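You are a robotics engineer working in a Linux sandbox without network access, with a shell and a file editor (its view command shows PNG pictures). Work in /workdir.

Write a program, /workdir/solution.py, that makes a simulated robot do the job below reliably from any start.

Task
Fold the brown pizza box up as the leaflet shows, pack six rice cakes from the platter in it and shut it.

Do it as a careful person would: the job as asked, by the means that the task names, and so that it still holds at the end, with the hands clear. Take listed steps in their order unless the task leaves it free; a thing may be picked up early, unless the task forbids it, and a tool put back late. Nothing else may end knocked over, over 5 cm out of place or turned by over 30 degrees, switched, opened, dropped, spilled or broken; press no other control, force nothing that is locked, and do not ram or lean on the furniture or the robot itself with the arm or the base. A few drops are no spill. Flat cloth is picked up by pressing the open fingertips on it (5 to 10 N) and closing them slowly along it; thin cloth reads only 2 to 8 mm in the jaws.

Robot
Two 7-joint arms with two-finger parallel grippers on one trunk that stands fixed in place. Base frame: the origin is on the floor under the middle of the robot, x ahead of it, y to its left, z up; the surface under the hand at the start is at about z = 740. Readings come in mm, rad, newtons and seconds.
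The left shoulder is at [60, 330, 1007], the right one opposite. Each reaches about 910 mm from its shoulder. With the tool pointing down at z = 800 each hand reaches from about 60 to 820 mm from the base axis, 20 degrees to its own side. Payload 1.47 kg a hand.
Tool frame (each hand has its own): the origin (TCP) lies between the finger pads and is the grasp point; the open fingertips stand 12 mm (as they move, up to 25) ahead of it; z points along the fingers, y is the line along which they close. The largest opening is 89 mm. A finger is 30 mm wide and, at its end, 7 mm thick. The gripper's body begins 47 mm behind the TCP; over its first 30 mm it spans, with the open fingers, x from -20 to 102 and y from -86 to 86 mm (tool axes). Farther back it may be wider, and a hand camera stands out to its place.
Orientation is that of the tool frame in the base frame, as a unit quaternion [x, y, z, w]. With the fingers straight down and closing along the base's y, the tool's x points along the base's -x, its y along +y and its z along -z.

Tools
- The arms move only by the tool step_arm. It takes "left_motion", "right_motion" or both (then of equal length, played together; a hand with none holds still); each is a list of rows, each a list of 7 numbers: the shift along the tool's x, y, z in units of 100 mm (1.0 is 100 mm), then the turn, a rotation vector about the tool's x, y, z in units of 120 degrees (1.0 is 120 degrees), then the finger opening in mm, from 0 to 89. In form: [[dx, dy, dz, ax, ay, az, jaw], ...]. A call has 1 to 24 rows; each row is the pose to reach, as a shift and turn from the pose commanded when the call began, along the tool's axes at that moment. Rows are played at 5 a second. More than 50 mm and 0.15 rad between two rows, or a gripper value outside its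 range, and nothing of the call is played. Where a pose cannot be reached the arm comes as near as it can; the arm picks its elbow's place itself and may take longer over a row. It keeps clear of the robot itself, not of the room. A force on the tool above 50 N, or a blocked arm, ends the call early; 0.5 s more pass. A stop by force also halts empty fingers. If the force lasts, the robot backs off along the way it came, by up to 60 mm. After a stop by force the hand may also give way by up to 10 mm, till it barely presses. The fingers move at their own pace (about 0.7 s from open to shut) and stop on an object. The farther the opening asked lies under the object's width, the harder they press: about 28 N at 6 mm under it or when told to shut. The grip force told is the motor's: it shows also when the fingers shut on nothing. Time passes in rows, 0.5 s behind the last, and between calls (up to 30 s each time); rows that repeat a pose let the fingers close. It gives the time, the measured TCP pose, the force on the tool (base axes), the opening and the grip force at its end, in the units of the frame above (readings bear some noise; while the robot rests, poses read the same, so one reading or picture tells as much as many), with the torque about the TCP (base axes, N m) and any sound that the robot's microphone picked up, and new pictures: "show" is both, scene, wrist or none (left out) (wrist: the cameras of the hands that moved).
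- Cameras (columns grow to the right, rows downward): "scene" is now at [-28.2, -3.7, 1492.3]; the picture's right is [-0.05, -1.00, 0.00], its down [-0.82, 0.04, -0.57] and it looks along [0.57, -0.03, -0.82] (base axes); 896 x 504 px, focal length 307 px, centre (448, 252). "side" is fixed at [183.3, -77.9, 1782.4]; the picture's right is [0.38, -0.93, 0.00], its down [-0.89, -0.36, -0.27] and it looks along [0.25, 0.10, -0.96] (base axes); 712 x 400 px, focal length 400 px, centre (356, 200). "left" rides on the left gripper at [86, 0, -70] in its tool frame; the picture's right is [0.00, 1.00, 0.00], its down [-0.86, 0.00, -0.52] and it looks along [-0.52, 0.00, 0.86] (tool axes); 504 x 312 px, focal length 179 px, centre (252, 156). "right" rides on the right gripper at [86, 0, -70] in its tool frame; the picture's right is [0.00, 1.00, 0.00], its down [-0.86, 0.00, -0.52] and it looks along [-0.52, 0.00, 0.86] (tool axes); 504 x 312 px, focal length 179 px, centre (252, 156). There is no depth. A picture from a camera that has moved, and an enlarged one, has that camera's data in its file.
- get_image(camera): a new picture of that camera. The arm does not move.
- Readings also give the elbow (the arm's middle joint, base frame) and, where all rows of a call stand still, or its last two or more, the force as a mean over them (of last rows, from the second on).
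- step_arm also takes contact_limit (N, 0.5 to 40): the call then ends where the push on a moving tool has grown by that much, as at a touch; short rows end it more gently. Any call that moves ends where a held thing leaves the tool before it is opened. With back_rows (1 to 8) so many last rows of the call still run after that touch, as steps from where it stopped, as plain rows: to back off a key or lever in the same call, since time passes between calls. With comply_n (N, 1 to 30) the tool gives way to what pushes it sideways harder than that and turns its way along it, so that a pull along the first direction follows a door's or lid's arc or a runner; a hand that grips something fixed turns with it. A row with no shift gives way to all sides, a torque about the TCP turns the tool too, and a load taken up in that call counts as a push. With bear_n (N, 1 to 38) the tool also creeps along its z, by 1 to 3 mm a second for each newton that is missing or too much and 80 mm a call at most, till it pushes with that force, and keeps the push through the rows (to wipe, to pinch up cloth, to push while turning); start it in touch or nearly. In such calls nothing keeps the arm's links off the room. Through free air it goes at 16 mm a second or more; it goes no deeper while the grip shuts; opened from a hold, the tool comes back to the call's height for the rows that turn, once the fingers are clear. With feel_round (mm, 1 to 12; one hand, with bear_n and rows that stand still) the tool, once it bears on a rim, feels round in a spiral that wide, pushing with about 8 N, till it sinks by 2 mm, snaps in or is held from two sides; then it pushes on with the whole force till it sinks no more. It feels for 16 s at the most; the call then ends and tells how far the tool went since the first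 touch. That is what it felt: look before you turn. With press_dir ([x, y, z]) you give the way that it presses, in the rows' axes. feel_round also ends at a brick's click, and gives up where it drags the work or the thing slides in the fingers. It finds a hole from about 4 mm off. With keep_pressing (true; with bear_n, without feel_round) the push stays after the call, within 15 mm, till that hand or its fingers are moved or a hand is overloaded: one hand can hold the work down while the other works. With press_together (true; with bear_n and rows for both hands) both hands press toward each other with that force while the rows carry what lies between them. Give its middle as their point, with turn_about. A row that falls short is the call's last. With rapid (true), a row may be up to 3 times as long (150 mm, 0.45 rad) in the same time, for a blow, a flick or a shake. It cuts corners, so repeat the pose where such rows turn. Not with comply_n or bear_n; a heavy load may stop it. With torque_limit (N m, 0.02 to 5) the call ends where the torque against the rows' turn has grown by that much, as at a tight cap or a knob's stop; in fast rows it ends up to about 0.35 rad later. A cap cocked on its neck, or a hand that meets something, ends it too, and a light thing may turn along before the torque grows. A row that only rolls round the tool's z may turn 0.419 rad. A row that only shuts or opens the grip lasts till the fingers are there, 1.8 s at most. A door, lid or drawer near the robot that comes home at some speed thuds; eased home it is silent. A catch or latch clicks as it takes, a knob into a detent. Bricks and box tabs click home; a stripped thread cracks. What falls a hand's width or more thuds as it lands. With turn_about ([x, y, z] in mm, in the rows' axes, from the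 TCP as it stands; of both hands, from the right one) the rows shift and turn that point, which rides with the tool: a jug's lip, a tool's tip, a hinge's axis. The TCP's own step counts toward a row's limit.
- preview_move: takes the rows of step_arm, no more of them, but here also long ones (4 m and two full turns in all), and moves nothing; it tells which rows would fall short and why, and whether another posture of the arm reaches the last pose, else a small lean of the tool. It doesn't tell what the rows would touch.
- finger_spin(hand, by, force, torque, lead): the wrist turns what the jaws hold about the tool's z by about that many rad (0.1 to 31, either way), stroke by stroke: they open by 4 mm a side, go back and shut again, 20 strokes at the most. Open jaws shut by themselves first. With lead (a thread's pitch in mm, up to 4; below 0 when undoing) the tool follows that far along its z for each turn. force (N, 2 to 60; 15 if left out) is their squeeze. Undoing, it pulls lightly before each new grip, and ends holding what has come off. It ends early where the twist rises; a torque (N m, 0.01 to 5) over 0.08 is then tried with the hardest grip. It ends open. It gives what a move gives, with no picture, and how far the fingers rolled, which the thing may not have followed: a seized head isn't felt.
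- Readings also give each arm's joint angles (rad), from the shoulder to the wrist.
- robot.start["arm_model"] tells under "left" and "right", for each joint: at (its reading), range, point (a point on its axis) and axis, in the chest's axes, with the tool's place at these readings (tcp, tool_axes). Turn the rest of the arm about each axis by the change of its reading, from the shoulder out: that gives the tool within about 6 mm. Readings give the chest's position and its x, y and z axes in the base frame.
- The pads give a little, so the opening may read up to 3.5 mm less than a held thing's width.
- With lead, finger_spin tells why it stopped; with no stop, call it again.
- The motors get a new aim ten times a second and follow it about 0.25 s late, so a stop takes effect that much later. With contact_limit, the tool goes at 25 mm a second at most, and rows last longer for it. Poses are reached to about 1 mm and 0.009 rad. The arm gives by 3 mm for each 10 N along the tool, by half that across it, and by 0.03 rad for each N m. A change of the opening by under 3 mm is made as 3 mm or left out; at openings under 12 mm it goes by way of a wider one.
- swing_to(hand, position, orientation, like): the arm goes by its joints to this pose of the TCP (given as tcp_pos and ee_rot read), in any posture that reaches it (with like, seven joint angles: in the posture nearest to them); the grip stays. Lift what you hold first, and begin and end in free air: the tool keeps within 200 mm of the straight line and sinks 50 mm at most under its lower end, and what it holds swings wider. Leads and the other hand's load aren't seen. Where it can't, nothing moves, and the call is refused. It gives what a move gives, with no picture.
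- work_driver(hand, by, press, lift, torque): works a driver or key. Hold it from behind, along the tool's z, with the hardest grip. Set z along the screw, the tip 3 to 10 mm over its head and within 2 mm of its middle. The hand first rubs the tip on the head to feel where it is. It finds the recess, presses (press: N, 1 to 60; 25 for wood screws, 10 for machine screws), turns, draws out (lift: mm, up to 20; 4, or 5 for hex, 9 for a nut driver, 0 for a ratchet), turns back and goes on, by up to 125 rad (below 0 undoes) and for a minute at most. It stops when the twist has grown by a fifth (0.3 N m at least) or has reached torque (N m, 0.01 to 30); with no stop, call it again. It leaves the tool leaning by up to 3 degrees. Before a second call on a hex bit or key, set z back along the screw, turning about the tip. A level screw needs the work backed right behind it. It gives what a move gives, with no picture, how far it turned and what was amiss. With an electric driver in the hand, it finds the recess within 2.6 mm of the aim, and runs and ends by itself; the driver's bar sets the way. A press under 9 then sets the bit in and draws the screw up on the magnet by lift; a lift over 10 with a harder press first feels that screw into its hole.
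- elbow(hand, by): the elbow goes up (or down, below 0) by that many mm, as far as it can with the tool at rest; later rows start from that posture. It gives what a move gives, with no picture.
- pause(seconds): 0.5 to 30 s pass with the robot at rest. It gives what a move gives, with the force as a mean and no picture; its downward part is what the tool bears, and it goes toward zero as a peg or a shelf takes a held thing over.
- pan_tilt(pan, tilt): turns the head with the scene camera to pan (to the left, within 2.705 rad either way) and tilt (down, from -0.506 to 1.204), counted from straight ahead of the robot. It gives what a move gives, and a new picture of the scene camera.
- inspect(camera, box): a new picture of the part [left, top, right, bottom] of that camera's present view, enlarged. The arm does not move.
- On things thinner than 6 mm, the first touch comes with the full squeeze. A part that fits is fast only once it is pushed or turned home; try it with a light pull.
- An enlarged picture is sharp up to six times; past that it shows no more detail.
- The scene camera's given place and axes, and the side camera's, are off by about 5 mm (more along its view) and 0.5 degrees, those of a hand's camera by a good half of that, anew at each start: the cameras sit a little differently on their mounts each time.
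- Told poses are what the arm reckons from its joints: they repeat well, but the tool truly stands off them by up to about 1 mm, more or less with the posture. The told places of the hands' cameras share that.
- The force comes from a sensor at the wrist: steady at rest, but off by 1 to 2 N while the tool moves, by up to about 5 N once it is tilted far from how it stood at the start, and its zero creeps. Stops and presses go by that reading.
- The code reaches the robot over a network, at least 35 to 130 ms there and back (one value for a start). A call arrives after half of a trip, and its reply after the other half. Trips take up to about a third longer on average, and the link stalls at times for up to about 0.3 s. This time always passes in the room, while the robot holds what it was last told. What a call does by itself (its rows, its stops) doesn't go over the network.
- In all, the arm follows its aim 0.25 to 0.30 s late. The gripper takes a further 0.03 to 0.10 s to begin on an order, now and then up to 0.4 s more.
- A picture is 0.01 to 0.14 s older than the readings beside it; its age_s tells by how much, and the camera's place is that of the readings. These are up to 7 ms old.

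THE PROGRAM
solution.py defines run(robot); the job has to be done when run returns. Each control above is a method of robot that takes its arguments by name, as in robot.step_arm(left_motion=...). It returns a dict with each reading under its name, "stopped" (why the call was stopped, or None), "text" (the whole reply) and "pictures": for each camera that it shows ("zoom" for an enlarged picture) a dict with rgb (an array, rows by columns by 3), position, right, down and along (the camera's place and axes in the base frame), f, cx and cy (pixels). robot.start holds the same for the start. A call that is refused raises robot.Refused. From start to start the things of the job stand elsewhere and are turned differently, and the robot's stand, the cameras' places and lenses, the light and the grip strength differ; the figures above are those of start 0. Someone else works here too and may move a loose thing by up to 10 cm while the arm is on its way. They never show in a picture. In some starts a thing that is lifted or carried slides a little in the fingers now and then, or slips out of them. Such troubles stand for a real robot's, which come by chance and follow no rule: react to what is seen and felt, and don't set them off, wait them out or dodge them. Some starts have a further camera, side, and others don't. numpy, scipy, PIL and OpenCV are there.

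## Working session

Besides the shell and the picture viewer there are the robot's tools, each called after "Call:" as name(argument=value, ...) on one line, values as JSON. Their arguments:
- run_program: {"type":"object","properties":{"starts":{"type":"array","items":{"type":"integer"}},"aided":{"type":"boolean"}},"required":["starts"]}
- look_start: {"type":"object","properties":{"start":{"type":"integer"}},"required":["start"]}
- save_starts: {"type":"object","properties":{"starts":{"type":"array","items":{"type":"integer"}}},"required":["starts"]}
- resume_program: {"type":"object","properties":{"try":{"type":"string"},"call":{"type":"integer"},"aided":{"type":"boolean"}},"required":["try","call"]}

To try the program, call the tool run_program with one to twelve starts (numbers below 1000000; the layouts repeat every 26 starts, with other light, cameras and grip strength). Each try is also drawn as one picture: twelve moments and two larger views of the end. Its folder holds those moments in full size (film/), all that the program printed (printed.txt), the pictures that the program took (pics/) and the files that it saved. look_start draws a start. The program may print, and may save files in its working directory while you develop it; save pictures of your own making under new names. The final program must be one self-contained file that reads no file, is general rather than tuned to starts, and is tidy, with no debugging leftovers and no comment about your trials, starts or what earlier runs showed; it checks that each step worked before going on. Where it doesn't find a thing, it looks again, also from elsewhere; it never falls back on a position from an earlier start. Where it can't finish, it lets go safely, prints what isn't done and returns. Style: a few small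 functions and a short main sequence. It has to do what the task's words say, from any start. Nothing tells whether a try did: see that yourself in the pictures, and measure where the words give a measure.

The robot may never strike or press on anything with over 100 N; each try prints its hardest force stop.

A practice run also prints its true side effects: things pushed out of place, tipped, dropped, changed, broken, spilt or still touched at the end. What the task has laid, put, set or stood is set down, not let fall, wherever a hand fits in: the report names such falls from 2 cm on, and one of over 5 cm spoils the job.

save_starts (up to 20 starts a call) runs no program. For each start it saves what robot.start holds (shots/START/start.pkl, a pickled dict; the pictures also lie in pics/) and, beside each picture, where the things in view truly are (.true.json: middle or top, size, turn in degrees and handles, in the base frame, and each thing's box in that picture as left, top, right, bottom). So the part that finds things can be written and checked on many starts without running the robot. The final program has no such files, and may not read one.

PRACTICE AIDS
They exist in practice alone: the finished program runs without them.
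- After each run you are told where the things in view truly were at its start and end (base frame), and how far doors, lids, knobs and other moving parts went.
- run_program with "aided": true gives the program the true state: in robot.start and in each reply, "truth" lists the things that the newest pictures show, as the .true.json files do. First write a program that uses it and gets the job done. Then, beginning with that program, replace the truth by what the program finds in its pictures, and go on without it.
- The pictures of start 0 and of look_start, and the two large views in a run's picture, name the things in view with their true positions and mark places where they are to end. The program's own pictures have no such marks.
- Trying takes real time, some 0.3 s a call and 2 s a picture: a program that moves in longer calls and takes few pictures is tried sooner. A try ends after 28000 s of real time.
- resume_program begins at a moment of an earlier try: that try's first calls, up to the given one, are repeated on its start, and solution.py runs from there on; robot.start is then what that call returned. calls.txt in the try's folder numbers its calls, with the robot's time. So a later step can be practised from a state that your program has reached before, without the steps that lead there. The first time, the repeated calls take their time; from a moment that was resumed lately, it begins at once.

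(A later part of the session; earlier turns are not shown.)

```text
truly, at the start (base frame, mm): brown pizza box middle [600.0, 116.0, 741.0], turned 0.0 degrees; rice cake middle [675.0, -168.0, 758.0], turned -89.0 degrees; brown pizza box inside top [600.0, 118.0, 743.0], turned 0.0 degrees; rice cake middle [525.0, -242.0, 758.0], turned -87.0 degrees; rice cake middle [525.0, -168.0, 758.0], turned -87.0 degrees; rice cake middle [600.0, -242.0, 758.0], turned -94.0 degrees; rice cake middle [600.0, -168.0, 758.0], turned -94.0 degrees; rice cake middle [675.0, -242.0, 758.0], turned -89.0 degrees; brown pizza box left side middle [488.0, 116.0, 741.0], turned to 0.0 degrees (shut 90.0, open 0.0); brown pizza box left back ear middle [489.0, 233.0, 741.0], turned to 0.0 degrees (shut 90.0, open 0.0); brown pizza box left front ear middle [488.0, -1.0, 741.0], turned to -0.0 degrees (shut 90.0, open 0.0); platter middle [600.0, -205.0, 746.0], turned -90.0 degrees; brown pizza box back wall middle [600.0, 233.0, 741.0], turned to -0.0 degrees (shut 90.0, open 0.0); brown pizza box front wall middle [600.0, 0.0, 741.0], turned to -0.0 degrees (shut 90.0, open 0.0); brown pizza box wall top middle [600.0, -29.0, 741.0], turned to -0.0 degrees (shut 90.0, open 0.0); steel cup middle [380.0, -620.0, 779.0], turned 0.0 degrees
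truly, at the end (base frame, mm): brown pizza box middle [501.0, -18.0, 741.0], turned 0.0 degrees; rice cake middle [452.0, 21.0, 757.0], turned -90.0 degrees; brown pizza box inside top [501.0, -16.0, 743.0], turned 0.0 degrees; rice cake middle [453.0, -48.0, 757.0], turned -90.0 degrees; rice cake middle [499.0, 21.0, 757.0], turned -90.0 degrees; rice cake middle [500.0, -49.0, 757.0], turned -90.0 degrees; rice cake middle [548.0, 22.0, 757.0], turned -90.0 degrees; rice cake middle [550.0, -48.0, 757.0], turned -90.0 degrees; brown pizza box wall top middle [501.0, -106.0, 792.0], turned to 86.0 degrees (shut 90.0, open 0.0); brown pizza box front wall middle [501.0, -110.0, 767.0], turned to 89.4 degrees (shut 90.0, open 0.0); brown pizza box inner wall middle [501.0, -103.0, 767.0], turned to 93.2 degrees (shut 90.0, open 0.0); brown pizza box right front ear middle [559.0, -106.0, 767.0], turned to 89.6 degrees (shut 90.0, open 0.0); brown pizza box lid flap middle [501.0, -98.0, 764.0], turned to 85.2 degrees (shut 90.0, open 0.0); brown pizza box left front ear middle [444.0, -106.0, 767.0], turned to 89.6 degrees (shut 90.0, open 0.0); brown pizza box lid middle [501.0, -11.0, 788.0], turned to 94.5 degrees (shut 90.0, open 0.0); brown pizza box right lid wing middle [582.0, -13.0, 769.0], turned to 93.6 degrees (shut 90.0, open 0.0)
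truly, parts that move: brown pizza box left side turns from 90 (shut) to 0 (open) degrees: 0 at the start, 0 to 145.9 on the way, 88.9 at the end; brown pizza box left back ear turns from 90 (shut) to 0 (open) degrees: 0 at the start, -27 to 170.2 on the way, 89.5 at the end; brown pizza box left front ear turns from 90 (shut) to 0 (open) degrees: -0 at the start, -27 to 170.3 on the way, 89.6 at the end; brown pizza box back wall turns from 90 (shut) to 0 (open) degrees: -0 at the start, -0.1 to 90.5 on the way, 87.6 at the end; brown pizza box front wall turns from 90 (shut) to 0 (open) degrees: -0 at the start, -0 to 90.7 on the way, 89.4 at the end; brown pizza box wall top turns from 90 (shut) to 0 (open) degrees: -0 at the start, -0 to 98 on the way, 86 at the end; brown pizza box lid turns from 90 (shut) to 0 (open) degrees: 0 at the start, -1.9 to 94.5 on the way, 94.5 at the end; brown pizza box left lid wing turns from 90 (shut) to 0 (open) degrees: 0 at the start, 0 to 172 on the way, 94.9 at the end

start 108: the program ran to its end; ended at 548 s after 306 calls; force stops 0; side effects: none; picture: runs/026_start108/film.png
truly, at the start (base frame, mm): brown pizza box middle [600.0, 116.0, 741.0], turned 0.0 degrees; rice cake middle [675.0, -242.0, 758.0], turned -89.0 degrees; brown pizza box inside top [600.0, 118.0, 743.0], turned 0.0 degrees; rice cake middle [600.0, -168.0, 758.0], turned -94.0 degrees; rice cake middle [525.0, -242.0, 758.0], turned -87.0 degrees; rice cake middle [675.0, -168.0, 758.0], turned -89.0 degrees; rice cake middle [525.0, -168.0, 758.0], turned -87.0 degrees; rice cake middle [600.0, -242.0, 758.0], turned -94.0 degrees; platter middle [600.0, -205.0, 746.0], turned -90.0 degrees; brown pizza box left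 side middle [488.0, 116.0, 741.0], turned to 0.0 degrees (shut 90.0, open 0.0); brown pizza box left front ear middle [488.0, -1.0, 741.0], turned to -0.0 degrees (shut 90.0, open 0.0); brown pizza box left back ear middle [489.0, 233.0, 741.0], turned to 0.0 degrees (shut 90.0, open 0.0); brown pizza box inner wall middle [600.0, -57.0, 741.0], turned to 0.0 degrees (shut 90.0, open 0.0); brown pizza box wall top middle [600.0, -29.0, 741.0], turned to -0.0 degrees (shut 90.0, open 0.0); brown pizza box front wall middle [600.0, 0.0, 741.0], turned to -0.0 degrees (shut 90.0, open 0.0); brown pizza box back wall middle [600.0, 233.0, 741.0], turned to -0.0 degrees (shut 90.0, open 0.0)
truly, at the end (base frame, mm): brown pizza box middle [499.0, -14.0, 741.0], turned 0.0 degrees; rice cake middle [450.0, 27.0, 757.0], turned -90.0 degrees; brown pizza box inside top [499.0, -13.0, 743.0], turned 0.0 degrees; rice cake middle [451.0, -45.0, 757.0], turned -90.0 degrees; rice cake middle [500.0, 26.0, 757.0], turned -90.0 degrees; rice cake middle [499.0, -46.0, 757.0], turned -90.0 degrees; rice cake middle [548.0, 26.0, 757.0], turned -90.0 degrees; rice cake middle [549.0, -44.0, 757.0], turned -90.0 degrees; brown pizza box wall top middle [499.0, -103.0, 792.0], turned to 84.9 degrees (shut 90.0, open 0.0); brown pizza box front wall middle [499.0, -106.0, 767.0], turned to 89.4 degrees (shut 90.0, open 0.0); brown pizza box inner wall middle [499.0, -99.0, 767.0], turned to 94.3 degrees (shut 90.0, open 0.0); brown pizza box lid flap middle [499.0, -95.0, 765.0], turned to 85.4 degrees (shut 90.0, open 0.0); brown pizza box right front ear middle [557.0, -103.0, 767.0], turned to 89.6 degrees (shut 90.0, open 0.0); brown pizza box left front ear middle [442.0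, -103.0, 767.0], turned to 89.6 degrees (shut 90.0, open 0.0); brown pizza box lid middle [499.0, -7.0, 788.0], turned to 94.4 degrees (shut 90.0, open 0.0); brown pizza box right lid wing middle [580.0, -10.0, 769.0], turned to 94.8 degrees (shut 90.0, open 0.0)
truly, parts that move: brown pizza box left side turns from 90 (shut) to 0 (open) degrees: 0 at the start, 0 to 145.7 on the way, 88.9 at the end; brown pizza box left front ear turns from 90 (shut) to 0 (open) degrees: -0 at the start, -26.6 to 170.9 on the way, 89.6 at the end; brown pizza box left back ear turns from 90 (shut) to 0 (open) degrees: 0 at the start, -26.5 to 170.9 on the way, 89.4 at the end; brown pizza box inner wall turns from 90 (shut) to 0 (open) degrees: 0 at the start, 0 to 108.9 on the way, 94.3 at the end; brown pizza box wall top turns from 90 (shut) to 0 (open) degrees: -0 at the start, -0 to 98.2 on the way, 84.9 at the end; brown pizza box front wall turns from 90 (shut) to 0 (open) degrees: -0 at the start, -0 to 90.7 on the way, 89.4 at the end; brown pizza box back wall turns from 90 (shut) to 0 (open) degrees: -0 at the start, -0.2 to 90.5 on the way, 87.7 at the end; brown pizza box lid turns from 90 (shut) to 0 (open) degrees: 0 at the start, -1.7 to 94.4 on the way, 94.4 at the end

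start 111: the program ran to its end; ended at 585 s after 340 calls; force stops 0; side effects: none; picture: runs/026_start111/film.png
truly, at the start (base frame, mm): brown pizza box middle [500.0, 116.0, 741.0], turned 0.0 degrees; rice cake middle [425.0, -168.0, 758.0], turned -87.0 degrees; brown pizza box inside top [500.0, 118.0, 743.0], turned 0.0 degrees; rice cake middle [575.0, -168.0, 758.0], turned -89.0 degrees; rice cake middle [500.0, -168.0, 758.0], turned -94.0 degrees; rice cake middle [575.0, -242.0, 758.0], turned -89.0 degrees; rice cake middle [425.0, -242.0, 758.0], turned -87.0 degrees; rice cake middle [500.0, -242.0, 758.0], turned -94.0 degrees; platter middle [500.0, -205.0, 746.0], turned -90.0 degrees; brown pizza box left side middle [388.0, 116.0, 741.0], turned to 0.0 degrees (shut 90.0, open 0.0); brown pizza box left front ear middle [388.0, -1.0, 741.0], turned to -0.0 degrees (shut 90.0, open 0.0); brown pizza box left back ear middle [389.0, 233.0, 741.0], turned to 0.0 degrees (shut 90.0, open 0.0); brown pizza box front wall middle [500.0, 0.0, 741.0], turned to -0.0 degrees (shut 90.0, open 0.0); brown pizza box inner wall middle [500.0, -57.0, 741.0], turned to 0.0 degrees (shut 90.0, open 0.0); brown pizza box wall top middle [500.0, -29.0, 741.0], turned to -0.0 degrees (shut 90.0, open 0.0); brown pizza box back wall middle [500.0, 233.0, 741.0], turned to -0.0 degrees (shut 90.0, open 0.0)
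truly, at the end (base frame, mm): brown pizza box middle [398.0, -32.0, 741.0], turned 0.0 degrees; rice cake middle [348.0, 6.0, 757.0], turned -90.0 degrees; brown pizza box inside top [398.0, -31.0, 743.0], turned 0.0 degrees; rice cake middle [350.0, -62.0, 757.0], turned -90.0 degrees; rice cake middle [398.0, 7.0, 757.0], turned -90.0 degrees; rice cake middle [397.0, -63.0, 757.0], turned -90.0 degrees; rice cake middle [446.0, 7.0, 757.0], turned -90.0 degrees; rice cake middle [448.0, -62.0, 757.0], turned -90.0 degrees; brown pizza box wall top middle [398.0, -121.0, 791.0], turned to 91.5 degrees (shut 90.0, open 0.0); brown pizza box front wall middle [398.0, -124.0, 767.0], turned to 89.4 degrees (shut 90.0, open 0.0); brown pizza box inner wall middle [398.0, -117.0, 767.0], turned to 87.6 degrees (shut 90.0, open 0.0); brown pizza box lid flap middle [398.0, -112.0, 764.0], turned to 85.2 degrees (shut 90.0, open 0.0); brown pizza box right front ear middle [456.0, -121.0, 767.0], turned to 89.6 degrees (shut 90.0, open 0.0); brown pizza box lid middle [398.0, -25.0, 788.0], turned to 94.5 degrees (shut 90.0, open 0.0); brown pizza box right lid wing middle [480.0, -28.0, 769.0], turned to 91.6 degrees (shut 90.0, open 0.0); brown pizza box right side middle [485.0, -32.0, 767.0], turned to 89.6 degrees (shut 90.0, open 0.0)
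truly, parts that move: brown pizza box left side turns from 90 (shut) to 0 (open) degrees: 0 at the start, 0 to 145.8 on the way, 89.4 at the end; brown pizza box left front ear turns from 90 (shut) to 0 (open) degrees: -0 at the start, -26.8 to 170.5 on the way, 89.6 at the end; brown pizza box left back ear turns from 90 (shut) to 0 (open) degrees: 0 at the start, -26.7 to 171.5 on the way, 89.5 at the end; brown pizza box front wall turns from 90 (shut) to 0 (open) degrees: -0 at the start, -0 to 90.7 on the way, 89.4 at the end; brown pizza box inner wall turns from 90 (shut) to 0 (open) degrees: 0 at the start, 0 to 109.6 on the way, 87.6 at the end; brown pizza box wall top turns from 90 (shut) to 0 (open) degrees: -0 at the start, -0 to 98 on the way, 91.5 at the end; brown pizza box back wall turns from 90 (shut) to 0 (open) degrees: -0 at the start, -0 to 90.5 on the way, 87.6 at the end; brown pizza box lid turns from 90 (shut) to 0 (open) degrees: 0 at the start, -1.7 to 94.5 on the way, 94.5 at the end

start 113: the program ran to its end; ended at 425 s after 217 calls; force stops 2, the hardest at 72 N; side effects: none; picture: runs/026_start113/film.png
truly, at the start (base frame, mm): brown pizza box middle [500.0, 116.0, 741.0], turned 0.0 degrees; rice cake middle [500.0, -242.0, 758.0], turned -94.0 degrees; brown pizza box inside top [500.0, 118.0, 743.0], turned 0.0 degrees; rice cake middle [575.0, -168.0, 758.0], turned -89.0 degrees; rice cake middle [500.0, -168.0, 758.0], turned -94.0 degrees; rice cake middle [575.0, -242.0, 758.0], turned -89.0 degrees; rice cake middle [425.0, -168.0, 758.0], turned -87.0 degrees; rice cake middle [425.0, -242.0, 758.0], turned -87.0 degrees; brown pizza box left side middle [388.0, 116.0, 741.0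], turned to 0.0 degrees (shut 90.0, open 0.0); brown pizza box left front ear middle [388.0, -1.0, 741.0], turned to -0.0 degrees (shut 90.0, open 0.0); platter middle [500.0, -205.0, 746.0], turned -90.0 degrees; brown pizza box left back ear middle [389.0, 233.0, 741.0], turned to 0.0 degrees (shut 90.0, open 0.0); brown pizza box front wall middle [500.0, 0.0, 741.0], turned to -0.0 degrees (shut 90.0, open 0.0); brown pizza box wall top middle [500.0, -29.0, 741.0], turned to -0.0 degrees (shut 90.0, open 0.0); brown pizza box back wall middle [500.0, 233.0, 741.0], turned to -0.0 degrees (shut 90.0, open 0.0); brown pizza box inner wall middle [500.0, -57.0, 741.0], turned to 0.0 degrees (shut 90.0, open 0.0)
truly, at the end (base frame, mm): brown pizza box middle [338.0, 194.0, 742.0], turned 1.0 degrees; rice cake middle [500.0, -242.0, 758.0], turned -94.0 degrees; brown pizza box inside top [338.0, 196.0, 743.0], turned 1.0 degrees; rice cake middle [575.0, -168.0, 758.0], turned -89.0 degrees; rice cake middle [500.0, -168.0, 758.0], turned -94.0 degrees; rice cake middle [575.0, -242.0, 758.0], turned -89.0 degrees; rice cake middle [425.0, -168.0, 758.0], turned -87.0 degrees; rice cake middle [425.0, -242.0, 758.0], turned -87.0 degrees; brown pizza box inner wall middle [340.0, 34.0, 779.0], turned to -0.5 degrees (shut 90.0, open 0.0); brown pizza box right front ear middle [397.0, 107.0, 768.0], turned to 89.7 degrees (shut 90.0, open 0.0); brown pizza box right back ear middle [396.0, 284.0, 768.0], turned to 88.9 degrees (shut 90.0, open 0.0); brown pizza box wall top middle [340.0, 52.0, 758.0], turned to 32.8 degrees (shut 90.0, open 0.0); brown pizza box left front ear middle [279.0, 106.0, 769.0], turned to 91.7 degrees (shut 90.0, open 0.0); brown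 pizza box left back ear middle [275.0, 281.0, 769.0], turned to 91.3 degrees (shut 90.0, open 0.0); brown pizza box front wall middle [339.0, 78.0, 748.0], turned to 16.1 degrees (shut 90.0, open 0.0); brown pizza box back wall middle [336.0, 311.0, 742.0], turned to -0.0 degrees (shut 90.0, open 0.0)
truly, parts that move: brown pizza box left side turns from 90 (shut) to 0 (open) degrees: 0 at the start, 0 to 144.8 on the way, 85.1 at the end; brown pizza box left front ear turns from 90 (shut) to 0 (open) degrees: -0 at the start, -24.1 to 169.7 on the way, 91.7 at the end; brown pizza box left back ear turns from 90 (shut) to 0 (open) degrees: 0 at the start, -24.1 to 172 on the way, 91.3 at the end; brown pizza box front wall turns from 90 (shut) to 0 (open) degrees: -0 at the start, -0 to 43.2 on the way, 16.1 at the end; brown pizza box wall top turns from 90 (shut) to 0 (open) degrees: -0 at the start, -0 to 75.3 on the way, 32.8 at the end; brown pizza box back wall turns from 90 (shut) to 0 (open) degrees: -0 at the start, -0.1 to 13.6 on the way, -0 at the end; brown pizza box inner wall turns from 90 (shut) to 0 (open) degrees: 0 at the start, -1.3 to 8.7 on the way, -0.5 at the end; brown pizza box lid turns from 90 (shut) to 0 (open) degrees: 0 at the start, 0 to 0 on the way, 0 at the end
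Not done: roll the inner wall in; seat its tabs; raise the back wall and the lid; start the far wing; fold the far wing; fold the near wing; fold the flap; pack six rice cakes; shut the lid

start 115: the program ran to its end; ended at 571 s after 318 calls; force stops 0; side effects: none; picture: runs/026_start115/film.png
truly, at the start (base frame, mm): brown pizza box middle [500.0, 66.0, 741.0], turned 0.0 degrees; rice cake middle [425.0, -292.0, 758.0], turned -87.0 degrees; brown pizza box inside top [500.0, 68.0, 743.0], turned 0.0 degrees; rice cake middle [575.0, -292.0, 758.0], turned -89.0 degrees; rice cake middle [500.0, -292.0, 758.0], turned -94.0 degrees; rice cake middle [425.0, -218.0, 758.0], turned -87.0 degrees; rice cake middle [500.0, -218.0, 758.0], turned -94.0 degrees; rice cake middle [575.0, -218.0, 758.0], turned -89.0 degrees; brown pizza box left side middle [388.0, 66.0, 741.0], turned to 0.0 degrees (shut 90.0, open 0.0); brown pizza box left front ear middle [388.0, -51.0, 741.0], turned to -0.0 degrees (shut 90.0, open 0.0); brown pizza box front wall middle [500.0, -50.0, 741.0], turned to -0.0 degrees (shut 90.0, open 0.0); platter middle [500.0, -255.0, 746.0], turned -90.0 degrees; brown pizza box left back ear middle [389.0, 183.0, 741.0], turned to 0.0 degrees (shut 90.0, open 0.0); brown pizza box wall top middle [500.0, -79.0, 741.0], turned to -0.0 degrees (shut 90.0, open 0.0); brown pizza box inner wall middle [500.0, -107.0, 741.0], turned to 0.0 degrees (shut 90.0, open 0.0); brown pizza box back wall middle [500.0, 183.0, 741.0], turned to -0.0 degrees (shut 90.0, open 0.0)
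truly, at the end (base frame, mm): brown pizza box middle [401.0, -44.0, 741.0], turned -1.0 degrees; rice cake middle [351.0, -4.0, 757.0], turned -91.0 degrees; brown pizza box inside top [401.0, -42.0, 743.0], turned -1.0 degrees; rice cake middle [350.0, -73.0, 757.0], turned -91.0 degrees; rice cake middle [400.0, -5.0, 757.0], turned -91.0 degrees; rice cake middle [399.0, -74.0, 757.0], turned -91.0 degrees; rice cake middle [449.0, -5.0, 757.0], turned -90.0 degrees; rice cake middle [449.0, -74.0, 757.0], turned -90.0 degrees; brown pizza box wall top middle [400.0, -132.0, 792.0], turned to 89.5 degrees (shut 90.0, open 0.0); brown pizza box front wall middle [400.0, -136.0, 767.0], turned to 89.4 degrees (shut 90.0, open 0.0); brown pizza box inner wall middle [400.0, -129.0, 767.0], turned to 89.6 degrees (shut 90.0, open 0.0); brown pizza box right front ear middle [457.0, -133.0, 767.0], turned to 89.6 degrees (shut 90.0, open 0.0); brown pizza box lid flap middle [400.0, -124.0, 764.0], turned to 85.2 degrees (shut 90.0, open 0.0); brown pizza box left front ear middle [342.0, -131.0, 767.0], turned to 89.6 degrees (shut 90.0, open 0.0); brown pizza box lid middle [401.0, -37.0, 788.0], turned to 94.5 degrees (shut 90.0, open 0.0); brown pizza box right lid wing middle [482.0, -40.0, 769.0], turned to 93.3 degrees (shut 90.0, open 0.0)
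truly, parts that move: brown pizza box left side turns from 90 (shut) to 0 (open) degrees: 0 at the start, 0 to 146.8 on the way, 89.1 at the end; brown pizza box left front ear turns from 90 (shut) to 0 (open) degrees: -0 at the start, -28.1 to 170 on the way, 89.6 at the end; brown pizza box front wall turns from 90 (shut) to 0 (open) degrees: -0 at the start, -0 to 90.5 on the way, 89.4 at the end; brown pizza box left back ear turns from 90 (shut) to 0 (open) degrees: 0 at the start, -28 to 171 on the way, 89.4 at the end; brown pizza box wall top turns from 90 (shut) to 0 (open) degrees: -0 at the start, -0 to 98.2 on the way, 89.5 at the end; brown pizza box inner wall turns from 90 (shut) to 0 (open) degrees: 0 at the start, 0 to 110.1 on the way, 89.6 at the end; brown pizza box back wall turns from 90 (shut) to 0 (open) degrees: -0 at the start, -0.1 to 90.5 on the way, 87.6 at the end; brown pizza box lid turns from 90 (shut) to 0 (open) degrees: 0 at the start, -1.5 to 94.5 on the way, 94.5 at the end

start 120: the program ran to its end; ended at 557 s after 322 calls; force stops 0; side effects: none; picture: runs/026_start120/film.png
truly, at the start (base frame, mm): brown pizza box middle [500.0, 16.0, 741.0], turned 0.0 degrees; rice cake middle [575.0, -268.0, 758.0], turned -89.0 degrees; brown pizza box inside top [500.0, 18.0, 743.0], turned 0.0 degrees; rice cake middle [425.0, -342.0, 758.0], turned -87.0 degrees; rice cake middle [575.0, -342.0, 758.0], turned -89.0 degrees; rice cake middle [500.0, -268.0, 758.0], turned -94.0 degrees; rice cake middle [425.0, -268.0, 758.0], turned -87.0 degrees; rice cake middle [500.0, -342.0, 758.0], turned -94.0 degrees; brown pizza box left side middle [388.0, 16.0, 741.0], turned to 0.0 degrees (shut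 90.0, open 0.0); brown pizza box front wall middle [500.0, -100.0, 741.0], turned to -0.0 degrees (shut 90.0, open 0.0); brown pizza box back wall middle [500.0, 133.0, 741.0], turned to -0.0 degrees (shut 90.0, open 0.0); brown pizza box left back ear middle [389.0, 133.0, 741.0], turned to 0.0 degrees (shut 90.0, open 0.0); brown pizza box left front ear middle [388.0, -101.0, 741.0], turned to -0.0 degrees (shut 90.0, open 0.0); brown pizza box right side middle [612.0, 16.0, 741.0], turned to 0.0 degrees (shut 90.0, open 0.0); brown pizza box wall top middle [500.0, -129.0, 741.0], turned to -0.0 degrees (shut 90.0, open 0.0); platter middle [500.0, -305.0, 746.0], turned -90.0 degrees
truly, at the end (base frame, mm): brown pizza box middle [401.0, -38.0, 741.0], turned 0.0 degrees; rice cake middle [353.0, 4.0, 757.0], turned -90.0 degrees; brown pizza box inside top [401.0, -36.0, 743.0], turned 0.0 degrees; rice cake middle [353.0, -67.0, 757.0], turned -90.0 degrees; rice cake middle [401.0, 4.0, 757.0], turned -90.0 degrees; rice cake middle [400.0, -66.0, 757.0], turned -90.0 degrees; rice cake middle [450.0, 5.0, 757.0], turned -90.0 degrees; rice cake middle [451.0, -66.0, 757.0], turned -90.0 degrees; brown pizza box wall top middle [401.0, -126.0, 792.0], turned to 85.7 degrees (shut 90.0, open 0.0); brown pizza box front wall middle [401.0, -130.0, 767.0], turned to 89.4 degrees (shut 90.0, open 0.0); brown pizza box inner wall middle [401.0, -123.0, 767.0], turned to 93.4 degrees (shut 90.0, open 0.0); brown pizza box lid flap middle [401.0, -118.0, 764.0], turned to 85.3 degrees (shut 90.0, open 0.0); brown pizza box right front ear middle [458.0, -126.0, 767.0], turned to 89.6 degrees (shut 90.0, open 0.0); brown pizza box left front ear middle [343.0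, -126.0, 767.0], turned to 89.6 degrees (shut 90.0, open 0.0); brown pizza box lid middle [401.0, -31.0, 788.0], turned to 94.4 degrees (shut 90.0, open 0.0); brown pizza box right lid wing middle [482.0, -33.0, 769.0], turned to 93.5 degrees (shut 90.0, open 0.0)
truly, parts that move: brown pizza box left side turns from 90 (shut) to 0 (open) degrees: 0 at the start, 0 to 147.8 on the way, 88.9 at the end; brown pizza box front wall turns from 90 (shut) to 0 (open) degrees: -0 at the start, -0 to 90.5 on the way, 89.4 at the end; brown pizza box back wall turns from 90 (shut) to 0 (open) degrees: -0 at the start, -0 to 90.5 on the way, 87.7 at the end; brown pizza box left back ear turns from 90 (shut) to 0 (open) degrees: 0 at the start, -32.6 to 170.3 on the way, 89.4 at the end; brown pizza box left front ear turns from 90 (shut) to 0 (open) degrees: -0 at the start, -32.6 to 171.4 on the way, 89.6 at the end; brown pizza box right side turns from 90 (shut) to 0 (open) degrees: 0 at the start, 0 to 146.7 on the way, 88.9 at the end; brown pizza box wall top turns from 90 (shut) to 0 (open) degrees: -0 at the start, -0 to 97.3 on the way, 85.7 at the end; brown pizza box lid turns from 90 (shut) to 0 (open) degrees: 0 at the start, -1.7 to 94.4 on the way, 94.4 at the end

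start 121: the program ran to its end; ended at 555 s after 375 calls; force stops 0; side effects: none; picture: runs/026_start121/film.png
truly, at the start (base frame, mm): brown pizza box middle [550.0, 66.0, 741.0], turned 0.0 degrees; rice cake middle [475.0, -292.0, 758.0], turned -87.0 degrees; brown pizza box inside top [550.0, 68.0, 743.0], turned 0.0 degrees; rice cake middle [625.0, -292.0, 758.0], turned -89.0 degrees; rice cake middle [550.0, -218.0, 758.0], turned -94.0 degrees; rice cake middle [625.0, -218.0, 758.0], turned -89.0 degrees; rice cake middle [550.0, -292.0, 758.0], turned -94.0 degrees; rice cake middle [475.0, -218.0, 758.0], turned -87.0 degrees; platter middle [550.0, -255.0, 746.0], turned -90.0 degrees; brown pizza box left side middle [438.0, 66.0, 741.0], turned to 0.0 degrees (shut 90.0, open 0.0); brown pizza box left front ear middle [438.0, -51.0, 741.0], turned to -0.0 degrees (shut 90.0, open 0.0); brown pizza box left back ear middle [439.0, 183.0, 741.0], turned to 0.0 degrees (shut 90.0, open 0.0); brown pizza box front wall middle [550.0, -50.0, 741.0], turned to -0.0 degrees (shut 90.0, open 0.0); brown pizza box wall top middle [550.0, -79.0, 741.0], turned to -0.0 degrees (shut 90.0, open 0.0); brown pizza box back wall middle [550.0, 183.0, 741.0], turned to -0.0 degrees (shut 90.0, open 0.0); brown pizza box inner wall middle [550.0, -107.0, 741.0], turned to 0.0 degrees (shut 90.0, open 0.0)
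truly, at the end (base frame, mm): brown pizza box middle [452.0, -27.0, 741.0], turned 0.0 degrees; rice cake middle [475.0, -292.0, 758.0], turned -87.0 degrees; brown pizza box inside top [452.0, -25.0, 743.0], turned 0.0 degrees; rice cake middle [625.0, -292.0, 758.0], turned -89.0 degrees; rice cake middle [550.0, -218.0, 758.0], turned -94.0 degrees; rice cake middle [625.0, -218.0, 758.0], turned -89.0 degrees; rice cake middle [550.0, -292.0, 758.0], turned -94.0 degrees; rice cake middle [475.0, -218.0, 758.0], turned -87.0 degrees; brown pizza box lid flap middle [451.0, 279.0, 840.0], turned to 55.0 degrees (shut 90.0, open 0.0); brown pizza box wall top middle [452.0, -115.0, 792.0], turned to 81.7 degrees (shut 90.0, open 0.0); brown pizza box front wall middle [452.0, -118.0, 767.0], turned to 89.5 degrees (shut 90.0, open 0.0); brown pizza box inner wall middle [452.0, -111.0, 768.0], turned to 97.4 degrees (shut 90.0, open 0.0); brown pizza box right front ear middle [510.0, -115.0, 767.0], turned to 89.6 degrees (shut 90.0, open 0.0); brown pizza box right lid wing middle [532.0, 189.0, 810.0], turned to 92.4 degrees (shut 90.0, open 0.0); brown pizza box lid middle [451.0, 193.0, 790.0], turned to -1.7 degrees (shut 90.0, open 0.0); brown pizza box left front ear middle [394.0, -115.0, 767.0], turned to 89.6 degrees (shut 90.0, open 0.0)
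truly, parts that move: brown pizza box left side turns from 90 (shut) to 0 (open) degrees: 0 at the start, 0 to 146.6 on the way, 88.8 at the end; brown pizza box left front ear turns from 90 (shut) to 0 (open) degrees: -0 at the start, -27.9 to 171.4 on the way, 89.6 at the end; brown pizza box left back ear turns from 90 (shut) to 0 (open) degrees: 0 at the start, -27.9 to 169 on the way, 88 at the end; brown pizza box front wall turns from 90 (shut) to 0 (open) degrees: -0 at the start, -0 to 90.7 on the way, 89.5 at the end; brown pizza box wall top turns from 90 (shut) to 0 (open) degrees: -0 at the start, -0 to 98.1 on the way, 81.7 at the end; brown pizza box back wall turns from 90 (shut) to 0 (open) degrees: -0 at the start, -0.1 to 85.6 on the way, 21.8 at the end; brown pizza box inner wall turns from 90 (shut) to 0 (open) degrees: 0 at the start, -0.3 to 108.1 on the way, 97.4 at the end; brown pizza box lid turns from 90 (shut) to 0 (open) degrees: 0 at the start, -1.7 to 0.1 on the way, -1.7 at the end
Not done: pack six rice cakes; shut the lid

start 129: the program ran to its end; ended at 531 s after 311 calls; force stops 0; side effects: none; picture: runs/026_start129/film.png
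truly, at the start (base frame, mm): brown pizza box middle [600.0, 66.0, 741.0], turned 0.0 degrees; rice cake middle [675.0, -218.0, 758.0], turned -89.0 degrees; brown pizza box inside top [600.0, 68.0, 743.0], turned 0.0 degrees; rice cake middle [600.0, -218.0, 758.0], turned -94.0 degrees; rice cake middle [525.0, -292.0, 758.0], turned -87.0 degrees; rice cake middle [600.0, -292.0, 758.0], turned -94.0 degrees; rice cake middle [675.0, -292.0, 758.0], turned -89.0 degrees; rice cake middle [525.0, -218.0, 758.0], turned -87.0 degrees; brown pizza box left side middle [488.0, 66.0, 741.0], turned to 0.0 degrees (shut 90.0, open 0.0); brown pizza box left back ear middle [489.0, 183.0, 741.0], turned to 0.0 degrees (shut 90.0, open 0.0); brown pizza box left front ear middle [488.0, -51.0, 741.0], turned to -0.0 degrees (shut 90.0, open 0.0); brown pizza box back wall middle [600.0, 183.0, 741.0], turned to -0.0 degrees (shut 90.0, open 0.0); brown pizza box left lid wing middle [498.0, 298.0, 741.0], turned to 0.0 degrees (shut 90.0, open 0.0); brown pizza box front wall middle [600.0, -50.0, 741.0], turned to -0.0 degrees (shut 90.0, open 0.0); brown pizza box wall top middle [600.0, -79.0, 741.0], turned to -0.0 degrees (shut 90.0, open 0.0); brown pizza box lid middle [600.0, 295.0, 741.0], turned to 0.0 degrees (shut 90.0, open 0.0)
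truly, at the end (base frame, mm): brown pizza box middle [499.0, -49.0, 741.0], turned -1.0 degrees; rice cake middle [450.0, -10.0, 757.0], turned -91.0 degrees; brown pizza box inside top [499.0, -47.0, 743.0], turned -1.0 degrees; rice cake middle [448.0, -80.0, 757.0], turned -90.0 degrees; rice cake middle [500.0, -10.0, 757.0], turned -90.0 degrees; rice cake middle [499.0, -81.0, 757.0], turned -90.0 degrees; rice cake middle [547.0, -11.0, 757.0], turned -91.0 degrees; rice cake middle [548.0, -81.0, 757.0], turned -91.0 degrees; brown pizza box wall top middle [498.0, -137.0, 792.0], turned to 89.4 degrees (shut 90.0, open 0.0); brown pizza box front wall middle [498.0, -141.0, 767.0], turned to 89.4 degrees (shut 90.0, open 0.0); brown pizza box inner wall middle [498.0, -133.0, 767.0], turned to 89.8 degrees (shut 90.0, open 0.0); brown pizza box right front ear middle [556.0, -138.0, 767.0], turned to 89.6 degrees (shut 90.0, open 0.0); brown pizza box lid flap middle [498.0, -129.0, 764.0], turned to 85.2 degrees (shut 90.0, open 0.0); brown pizza box left front ear middle [441.0, -137.0, 767.0], turned to 89.6 degrees (shut 90.0, open 0.0); brown pizza box lid middle [499.0, -42.0, 788.0], turned to 94.5 degrees (shut 90.0, open 0.0); brown pizza box right lid wing middle [580.0, -45.0, 769.0], turned to 92.3 degrees (shut 90.0, open 0.0)
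truly, parts that move: brown pizza box left side turns from 90 (shut) to 0 (open) degrees: 0 at the start, 0 to 146.6 on the way, 89.1 at the end; brown pizza box left back ear turns from 90 (shut) to 0 (open) degrees: 0 at the start, -27.9 to 171.2 on the way, 92.1 at the end; brown pizza box left front ear turns from 90 (shut) to 0 (open) degrees: -0 at the start, -27.9 to 168.6 on the way, 89.6 at the end; brown pizza box back wall turns from 90 (shut) to 0 (open) degrees: -0 at the start, -0 to 90.5 on the way, 87.6 at the end; brown pizza box left lid wing turns from 90 (shut) to 0 (open) degrees: 0 at the start, 0 to 169.8 on the way, 93.2 at the end; brown pizza box front wall turns from 90 (shut) to 0 (open) degrees: -0 at the start, -0 to 90.7 on the way, 89.4 at the end; brown pizza box wall top turns from 90 (shut) to 0 (open) degrees: -0 at the start, -0 to 98.1 on the way, 89.4 at the end; brown pizza box lid turns from 90 (shut) to 0 (open) degrees: 0 at the start, -1.7 to 94.6 on the way, 94.5 at the end

start 130: the program ran to its end; ended at 562 s after 324 calls; force stops 1, the hardest at 50 N; side effects: none; picture: runs/026_start130/film.png
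truly, at the start (base frame, mm): brown pizza box middle [463.0, 117.0, 741.0], turned 0.0 degrees; rice cake middle [500.0, -242.0, 758.0], turned -94.0 degrees; brown pizza box inside top [463.0, 118.0, 743.0], turned 0.0 degrees; rice cake middle [500.0, -168.0, 758.0], turned -94.0 degrees; rice cake middle [575.0, -168.0, 758.0], turned -89.0 degrees; rice cake middle [425.0, -242.0, 758.0], turned -87.0 degrees; rice cake middle [575.0, -242.0, 758.0], turned -89.0 degrees; rice cake middle [425.0, -168.0, 758.0], turned -87.0 degrees; brown pizza box left side middle [352.0, 117.0, 741.0], turned to 0.0 degrees (shut 90.0, open 0.0); brown pizza box left front ear middle [352.0, -1.0, 741.0], turned to -0.0 degrees (shut 90.0, open 0.0); brown pizza box front wall middle [463.0, 0.0, 741.0], turned to -0.0 degrees (shut 90.0, open 0.0); brown pizza box wall top middle [463.0, -29.0, 741.0], turned to -0.0 degrees (shut 90.0, open 0.0); brown pizza box left back ear middle [352.0, 233.0, 741.0], turned to 0.0 degrees (shut 90.0, open 0.0); brown pizza box inner wall middle [463.0, -56.0, 741.0], turned to 0.0 degrees (shut 90.0, open 0.0); platter middle [500.0, -205.0, 746.0], turned -90.0 degrees; brown pizza box back wall middle [463.0, 233.0, 741.0], turned to -0.0 degrees (shut 90.0, open 0.0)
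truly, at the end (base frame, mm): brown pizza box middle [402.0, 1.0, 741.0], turned 0.0 degrees; rice cake middle [353.0, 41.0, 757.0], turned -90.0 degrees; rice cake middle [355.0, -28.0, 757.0], turned -90.0 degrees; rice cake middle [403.0, 41.0, 757.0], turned -90.0 degrees; rice cake middle [403.0, -29.0, 757.0], turned -90.0 degrees; rice cake middle [451.0, 42.0, 757.0], turned -90.0 degrees; rice cake middle [452.0, -28.0, 757.0], turned -90.0 degrees; brown pizza box wall top middle [402.0, -87.0, 792.0], turned to 87.1 degrees (shut 90.0, open 0.0); brown pizza box lid flap middle [402.0, -79.0, 771.0], turned to 85.8 degrees (shut 90.0, open 0.0); brown pizza box front wall middle [402.0, -90.0, 767.0], turned to 89.5 degrees (shut 90.0, open 0.0); brown pizza box inner wall middle [402.0, -84.0, 767.0], turned to 93.4 degrees (shut 90.0, open 0.0); brown pizza box left front ear middle [345.0, -87.0, 767.0], turned to 89.6 degrees (shut 90.0, open 0.0); brown pizza box lid middle [402.0, 9.0, 791.0], turned to 92.5 degrees (shut 90.0, open 0.0); brown pizza box right lid wing middle [484.0, 5.0, 772.0], turned to 91.9 degrees (shut 90.0, open 0.0); brown pizza box right side middle [489.0, 2.0, 767.0], turned to 89.3 degrees (shut 90.0, open 0.0); platter middle [500.0, -205.0, 746.0], turned -90.0 degrees
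truly, parts that move: brown pizza box left side turns from 90 (shut) to 0 (open) degrees: 0 at the start, 0 to 146.8 on the way, 88.9 at the end; brown pizza box left front ear turns from 90 (shut) to 0 (open) degrees: -0 at the start, -28.1 to 169.4 on the way, 89.6 at the end; brown pizza box front wall turns from 90 (shut) to 0 (open) degrees: -0 at the start, -0 to 90.7 on the way, 89.5 at the end; brown pizza box wall top turns from 90 (shut) to 0 (open) degrees: -0 at the start, -0 to 98.1 on the way, 87.1 at the end; brown pizza box left back ear turns from 90 (shut) to 0 (open) degrees: 0 at the start, -28 to 168.8 on the way, 88.1 at the end; brown pizza box inner wall turns from 90 (shut) to 0 (open) degrees: 0 at the start, -1.1 to 108.8 on the way, 93.4 at the end; brown pizza box back wall turns from 90 (shut) to 0 (open) degrees: -0 at the start, -0 to 90.5 on the way, 87.5 at the end; brown pizza box lid turns from 90 (shut) to 0 (open) degrees: 0 at the start, -1.8 to 92.6 on the way, 92.5 at the end
```

```bash
cd /workdir; for d in runs/026_*; do echo "--- ${d:9}"; grep -E -B1 "OVERRIDE|FAILED|LET GO|SEARCHED|REFUSED" $d/log.txt | grep -v "^--" | cut -c1-190 | head -14; done 2>&1 | head -130
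```

```text
--- start104
   #31 t=53.2 stopped in row 4 (left hand): the force on the tool passed its limit at 50 N (the readings are from after the  ['stops so far: 1, the hardest at 50 N']
  LET GO ^^^^^^^^^^^^^^^^^^^^^^^^^^^^^^^^^^^^   File "solution.py", line 458, in go     return self.follow({hand: [within_reach(hand, pose) for pose in way]}, step, limit)            ~~~~~~~
  look #38 t=59.0 cpu=6.0 x=365 y=118 yaw=1.4 sh [0.86 0.94 0.68]  | err [-0.3  0.7 -0.6] | true 
  FAILED CHECK fold the near side wall
--- start105
--- start106
    tuck right [ 0.7 -0.7  1.2] [ 0.  -0.6 -0.1]
  LET GO ile "solution.py", line 986, in shut     tuck_flap(rig, box)     ~~~~~~~~~^^^^^^^^^^   File "solution.py", line 1108, in <lambda>     old = globals()[name]; globals()[name] = lambda
  look #322 t=544.6 cpu=4.6 x=549 y=-16 yaw=-0.1 lid=39 BW=50 sh [0.56 0.99 0.98]  | err [-0.5  2.4 -0.1] | true flap=38
  FAILED CHECK shut the lid
--- start107
--- start108
--- start111
  look #121 t=240.2 cpu=2.2 x=345 y=116 yaw=2.1 WT=26 FW=39 sh [0.43 0.16]  | err [-0.7  0.6  0.1] | true IW=10 WT=70 FW=36
  OVERRIDE wall_top
    tuck right [0.  0.8 0.8] [-0.5 -0.3  0.6]
  LET GO ile "solution.py", line 986, in shut     tuck_flap(rig, box)     ~~~~~~~~~^^^^^^^^^^   File "solution.py", line 1108, in <lambda>     old = globals()[name]; globals()[name] = lambda
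  look #316 t=539.0 cpu=4.3 x=398 y=-17 yaw=0.5 lid=36 BW=49 sh [0.74 0.99 0.86]  | err [-0.9  1.5  0.5] | true WT=90 flap=65 lid=37
  FAILED CHECK shut the lid
--- start113
  look #121 t=251.0 cpu=3.2 x=345 y=113 yaw=2.0 WT=34 FW=38 sh [0.62 0.34]  | err [-0.5  0.1  1. ] | true WT=37 FW=35
  FAILED CHECK crease the front wall's top
   #126 t=263.0 None ['right hand out of reach, approached as far as the arm can: row 1 (row 1: joint 1 at its end (1 is at the shoulder); short by 7.0 mm and 0.122 rad)']
  look #128 t=263.0 cpu=6.6 x=345 y=113 yaw=2.0 WT=34 FW=38 sh [0.   0.25] SEARCHED | err [-0.5  0.1  1. ] | true IW=9 WT=75 FW=30
  OVERRIDE wall_top
  LET GO  step     look(rig, box, **angles)     ~~~~^^^^^^^^^^^^^^^^^^^^   File "solution.py", line 1108, in <lambda>     old = globals()[name]; globals()[name] = lambda *a, **k: f(old, *a, 
   #141 t=284.1 stopped in row 3 (right hand): the force on the tool passed its limit at 72 N (the readings are from after the ['stops so far: 2, the hardest at 72 N']
  LET GO ^^^^^^^^^^^^^^^^^^^^^^^^^^^^^^^^^^^   File "solution.py", line 458, in go     return self.follow({hand: [within_reach(hand, pose) for pose in way]}, step, limit)            ~~~~~~~~
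  look #170 t=333.3 cpu=5.6 x=339 y=144 yaw=1.9 FW=15 WT=36 IW=-4 sh [0.73 0.92 0.66]  | err [-1.2  0.6 -0.1] | true WT=33 FW=16
  FAILED CHECK roll the inner wall in
  look #191 t=373.3 cpu=5.6 x=338 y=169 yaw=1.8 FW=15 WT=35 IW=-4 sh [0.7  0.94 0.68]  | err [-0.9  0.1  0.8] | true WT=33 FW=16
  FAILED CHECK roll the inner wall in
  look #212 t=412.1 cpu=4.4 x=336 y=194 yaw=1.3 FW=15 WT=35 IW=-4 sh [0.7  0.94 0.63]  | err [-1.6  0.5  0.3] | true WT=33 FW=16
  FAILED CHECK roll the inner wall in
--- start115
--- start120
--- start121
    cakes #251 2 474,-217(-1.0,0.9,-2) 550,-217(0.0,0.9,2)
  FAILED CHECK pack six rice cakes
    cakes #311 2 474,-217(-0.9,1.0,-2) 549,-217(-0.9,1.0,2)
  FAILED CHECK pack six rice cakes
    cakes #371 2 474,-217(-0.7,1.2,-2) 550,-217(0.3,1.2,1)
  FAILED CHECK pack six rice cakes
  LET GO NoneType: None 
--- start129
--- start130
   #31 t=52.3 stopped in row 4 (left hand): the force on the tool passed its limit at 50 N (the readings are from after the  ['stops so far: 1, the hardest at 50 N']
  LET GO ^^^^^^^^^^^^^^^^^^^^^^^^^^^^^^^^^^^^   File "solution.py", line 458, in go     return self.follow({hand: [within_reach(hand, pose) for pose in way]}, step, limit)            ~~~~~~~
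  look #38 t=57.9 cpu=5.8 x=363 y=117 yaw=1.0 Nwall=2 sh [0.9  0.94 0.74]  | err [ 0.5  0.5 -0. ] | true 
  FAILED CHECK fold the near side wall
```

```bash
cd /workdir; cut -c1-210 runs/026_start113/log.txt | tail -62
```

```text
   #156 t=312.6 None ['stops so far: 2, the hardest at 72 N']
   #157 t=314.1 None ['stops so far: 2, the hardest at 72 N']
   #158 t=316.5 None ['stops so far: 2, the hardest at 72 N']
   #159 t=319.0 None ['stops so far: 2, the hardest at 72 N']
   #160 t=322.0 None ['stops so far: 2, the hardest at 72 N']
   #161 t=323.2 None ['stops so far: 2, the hardest at 72 N']
   #162 t=324.6 None ['stops so far: 2, the hardest at 72 N']
   #163 t=326.4 None ['stops so far: 2, the hardest at 72 N']
   #164 t=328.5 None ['stops so far: 2, the hardest at 72 N']
   #165 t=329.7 None ['stops so far: 2, the hardest at 72 N']
   #166 t=331.5 None ['stops so far: 2, the hardest at 72 N']
   #167 t=333.3 None ['stops so far: 2, the hardest at 72 N']
  look #170 t=333.3 cpu=5.6 x=339 y=144 yaw=1.9 FW=15 WT=36 IW=-4 sh [0.73 0.92 0.66]  | err [-1.2  0.6 -0.1] | true WT=33 FW=16
  FAILED CHECK roll the inner wall in
== 11 roll the inner wall in #170 t=333.3
   #171 t=341.2 None ['stops so far: 2, the hardest at 72 N']
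   #172 t=342.7 None ['stops so far: 2, the hardest at 72 N']
    bear left [ 1.4  3.9 24.5]
  look #174 t=342.7 cpu=0.6 x=339 y=143 yaw=1.9 sh [0.76 0.39]  | err [-0.9  0.2 -0.1] | true 
   #175 t=345.5 None ['stops so far: 2, the hardest at 72 N']
   #176 t=349.0 None ['stops so far: 2, the hardest at 72 N']
   #177 t=351.4 None ['stops so far: 2, the hardest at 72 N']
   #178 t=352.8 None ['stops so far: 2, the hardest at 72 N']
   #179 t=355.3 None ['stops so far: 2, the hardest at 72 N']
   #180 t=357.7 None ['stops so far: 2, the hardest at 72 N']
   #181 t=360.8 None ['stops so far: 2, the hardest at 72 N']
   #182 t=362.0 None ['stops so far: 2, the hardest at 72 N']
   #183 t=363.2 None ['stops so far: 2, the hardest at 72 N']
   #184 t=365.1 None ['stops so far: 2, the hardest at 72 N']
   #185 t=367.1 None ['stops so far: 2, the hardest at 72 N']
   #186 t=369.1 None ['stops so far: 2, the hardest at 72 N']
   #187 t=371.5 None ['stops so far: 2, the hardest at 72 N']
   #188 t=373.3 None ['stops so far: 2, the hardest at 72 N']
  look #191 t=373.3 cpu=5.6 x=338 y=169 yaw=1.8 FW=15 WT=35 IW=-4 sh [0.7  0.94 0.68]  | err [-0.9  0.1  0.8] | true WT=33 FW=16
  FAILED CHECK roll the inner wall in
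== 11 roll the inner wall in #191 t=373.3
   #192 t=381.2 None ['stops so far: 2, the hardest at 72 N']
   #193 t=382.7 None ['stops so far: 2, the hardest at 72 N']
    bear left [ 1.8  1.9 26.5]
  look #195 t=382.7 cpu=0.9 x=338 y=168 yaw=1.8 sh [0.77 0.4 ]  | err [-0.8 -0.6  0.8] | true 
   #196 t=385.8 None ['stops so far: 2, the hardest at 72 N']
   #197 t=389.2 None ['stops so far: 2, the hardest at 72 N']
   #198 t=391.7 None ['stops so far: 2, the hardest at 72 N']
   #199 t=393.1 None ['stops so far: 2, the hardest at 72 N']
   #200 t=395.6 None ['stops so far: 2, the hardest at 72 N']
   #201 t=398.0 None ['stops so far: 2, the hardest at 72 N']
   #202 t=401.0 None ['stops so far: 2, the hardest at 72 N']
   #203 t=402.3 None ['stops so far: 2, the hardest at 72 N']
   #204 t=403.5 None ['stops so far: 2, the hardest at 72 N']
   #205 t=405.3 None ['stops so far: 2, the hardest at 72 N']
   #206 t=407.4 None ['stops so far: 2, the hardest at 72 N']
   #207 t=408.7 None ['stops so far: 2, the hardest at 72 N']
   #208 t=410.4 None ['stops so far: 2, the hardest at 72 N']
   #209 t=412.1 None ['stops so far: 2, the hardest at 72 N']
  look #212 t=412.1 cpu=4.4 x=336 y=194 yaw=1.3 FW=15 WT=35 IW=-4 sh [0.7  0.94 0.63]  | err [-1.6  0.5  0.3] | true WT=33 FW=16
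  FAILED CHECK roll the inner wall in
  LET GO NoneType: None 
   #213 t=418.1 None ['stops so far: 2, the hardest at 72 N']
   #214 t=419.3 None ['stops so far: 2, the hardest at 72 N']
   #216 t=423.6 None ['stops so far: 2, the hardest at 72 N']
   #217 t=425.0 None ['stops so far: 2, the hardest at 72 N']
END 425.0 calls 217
```

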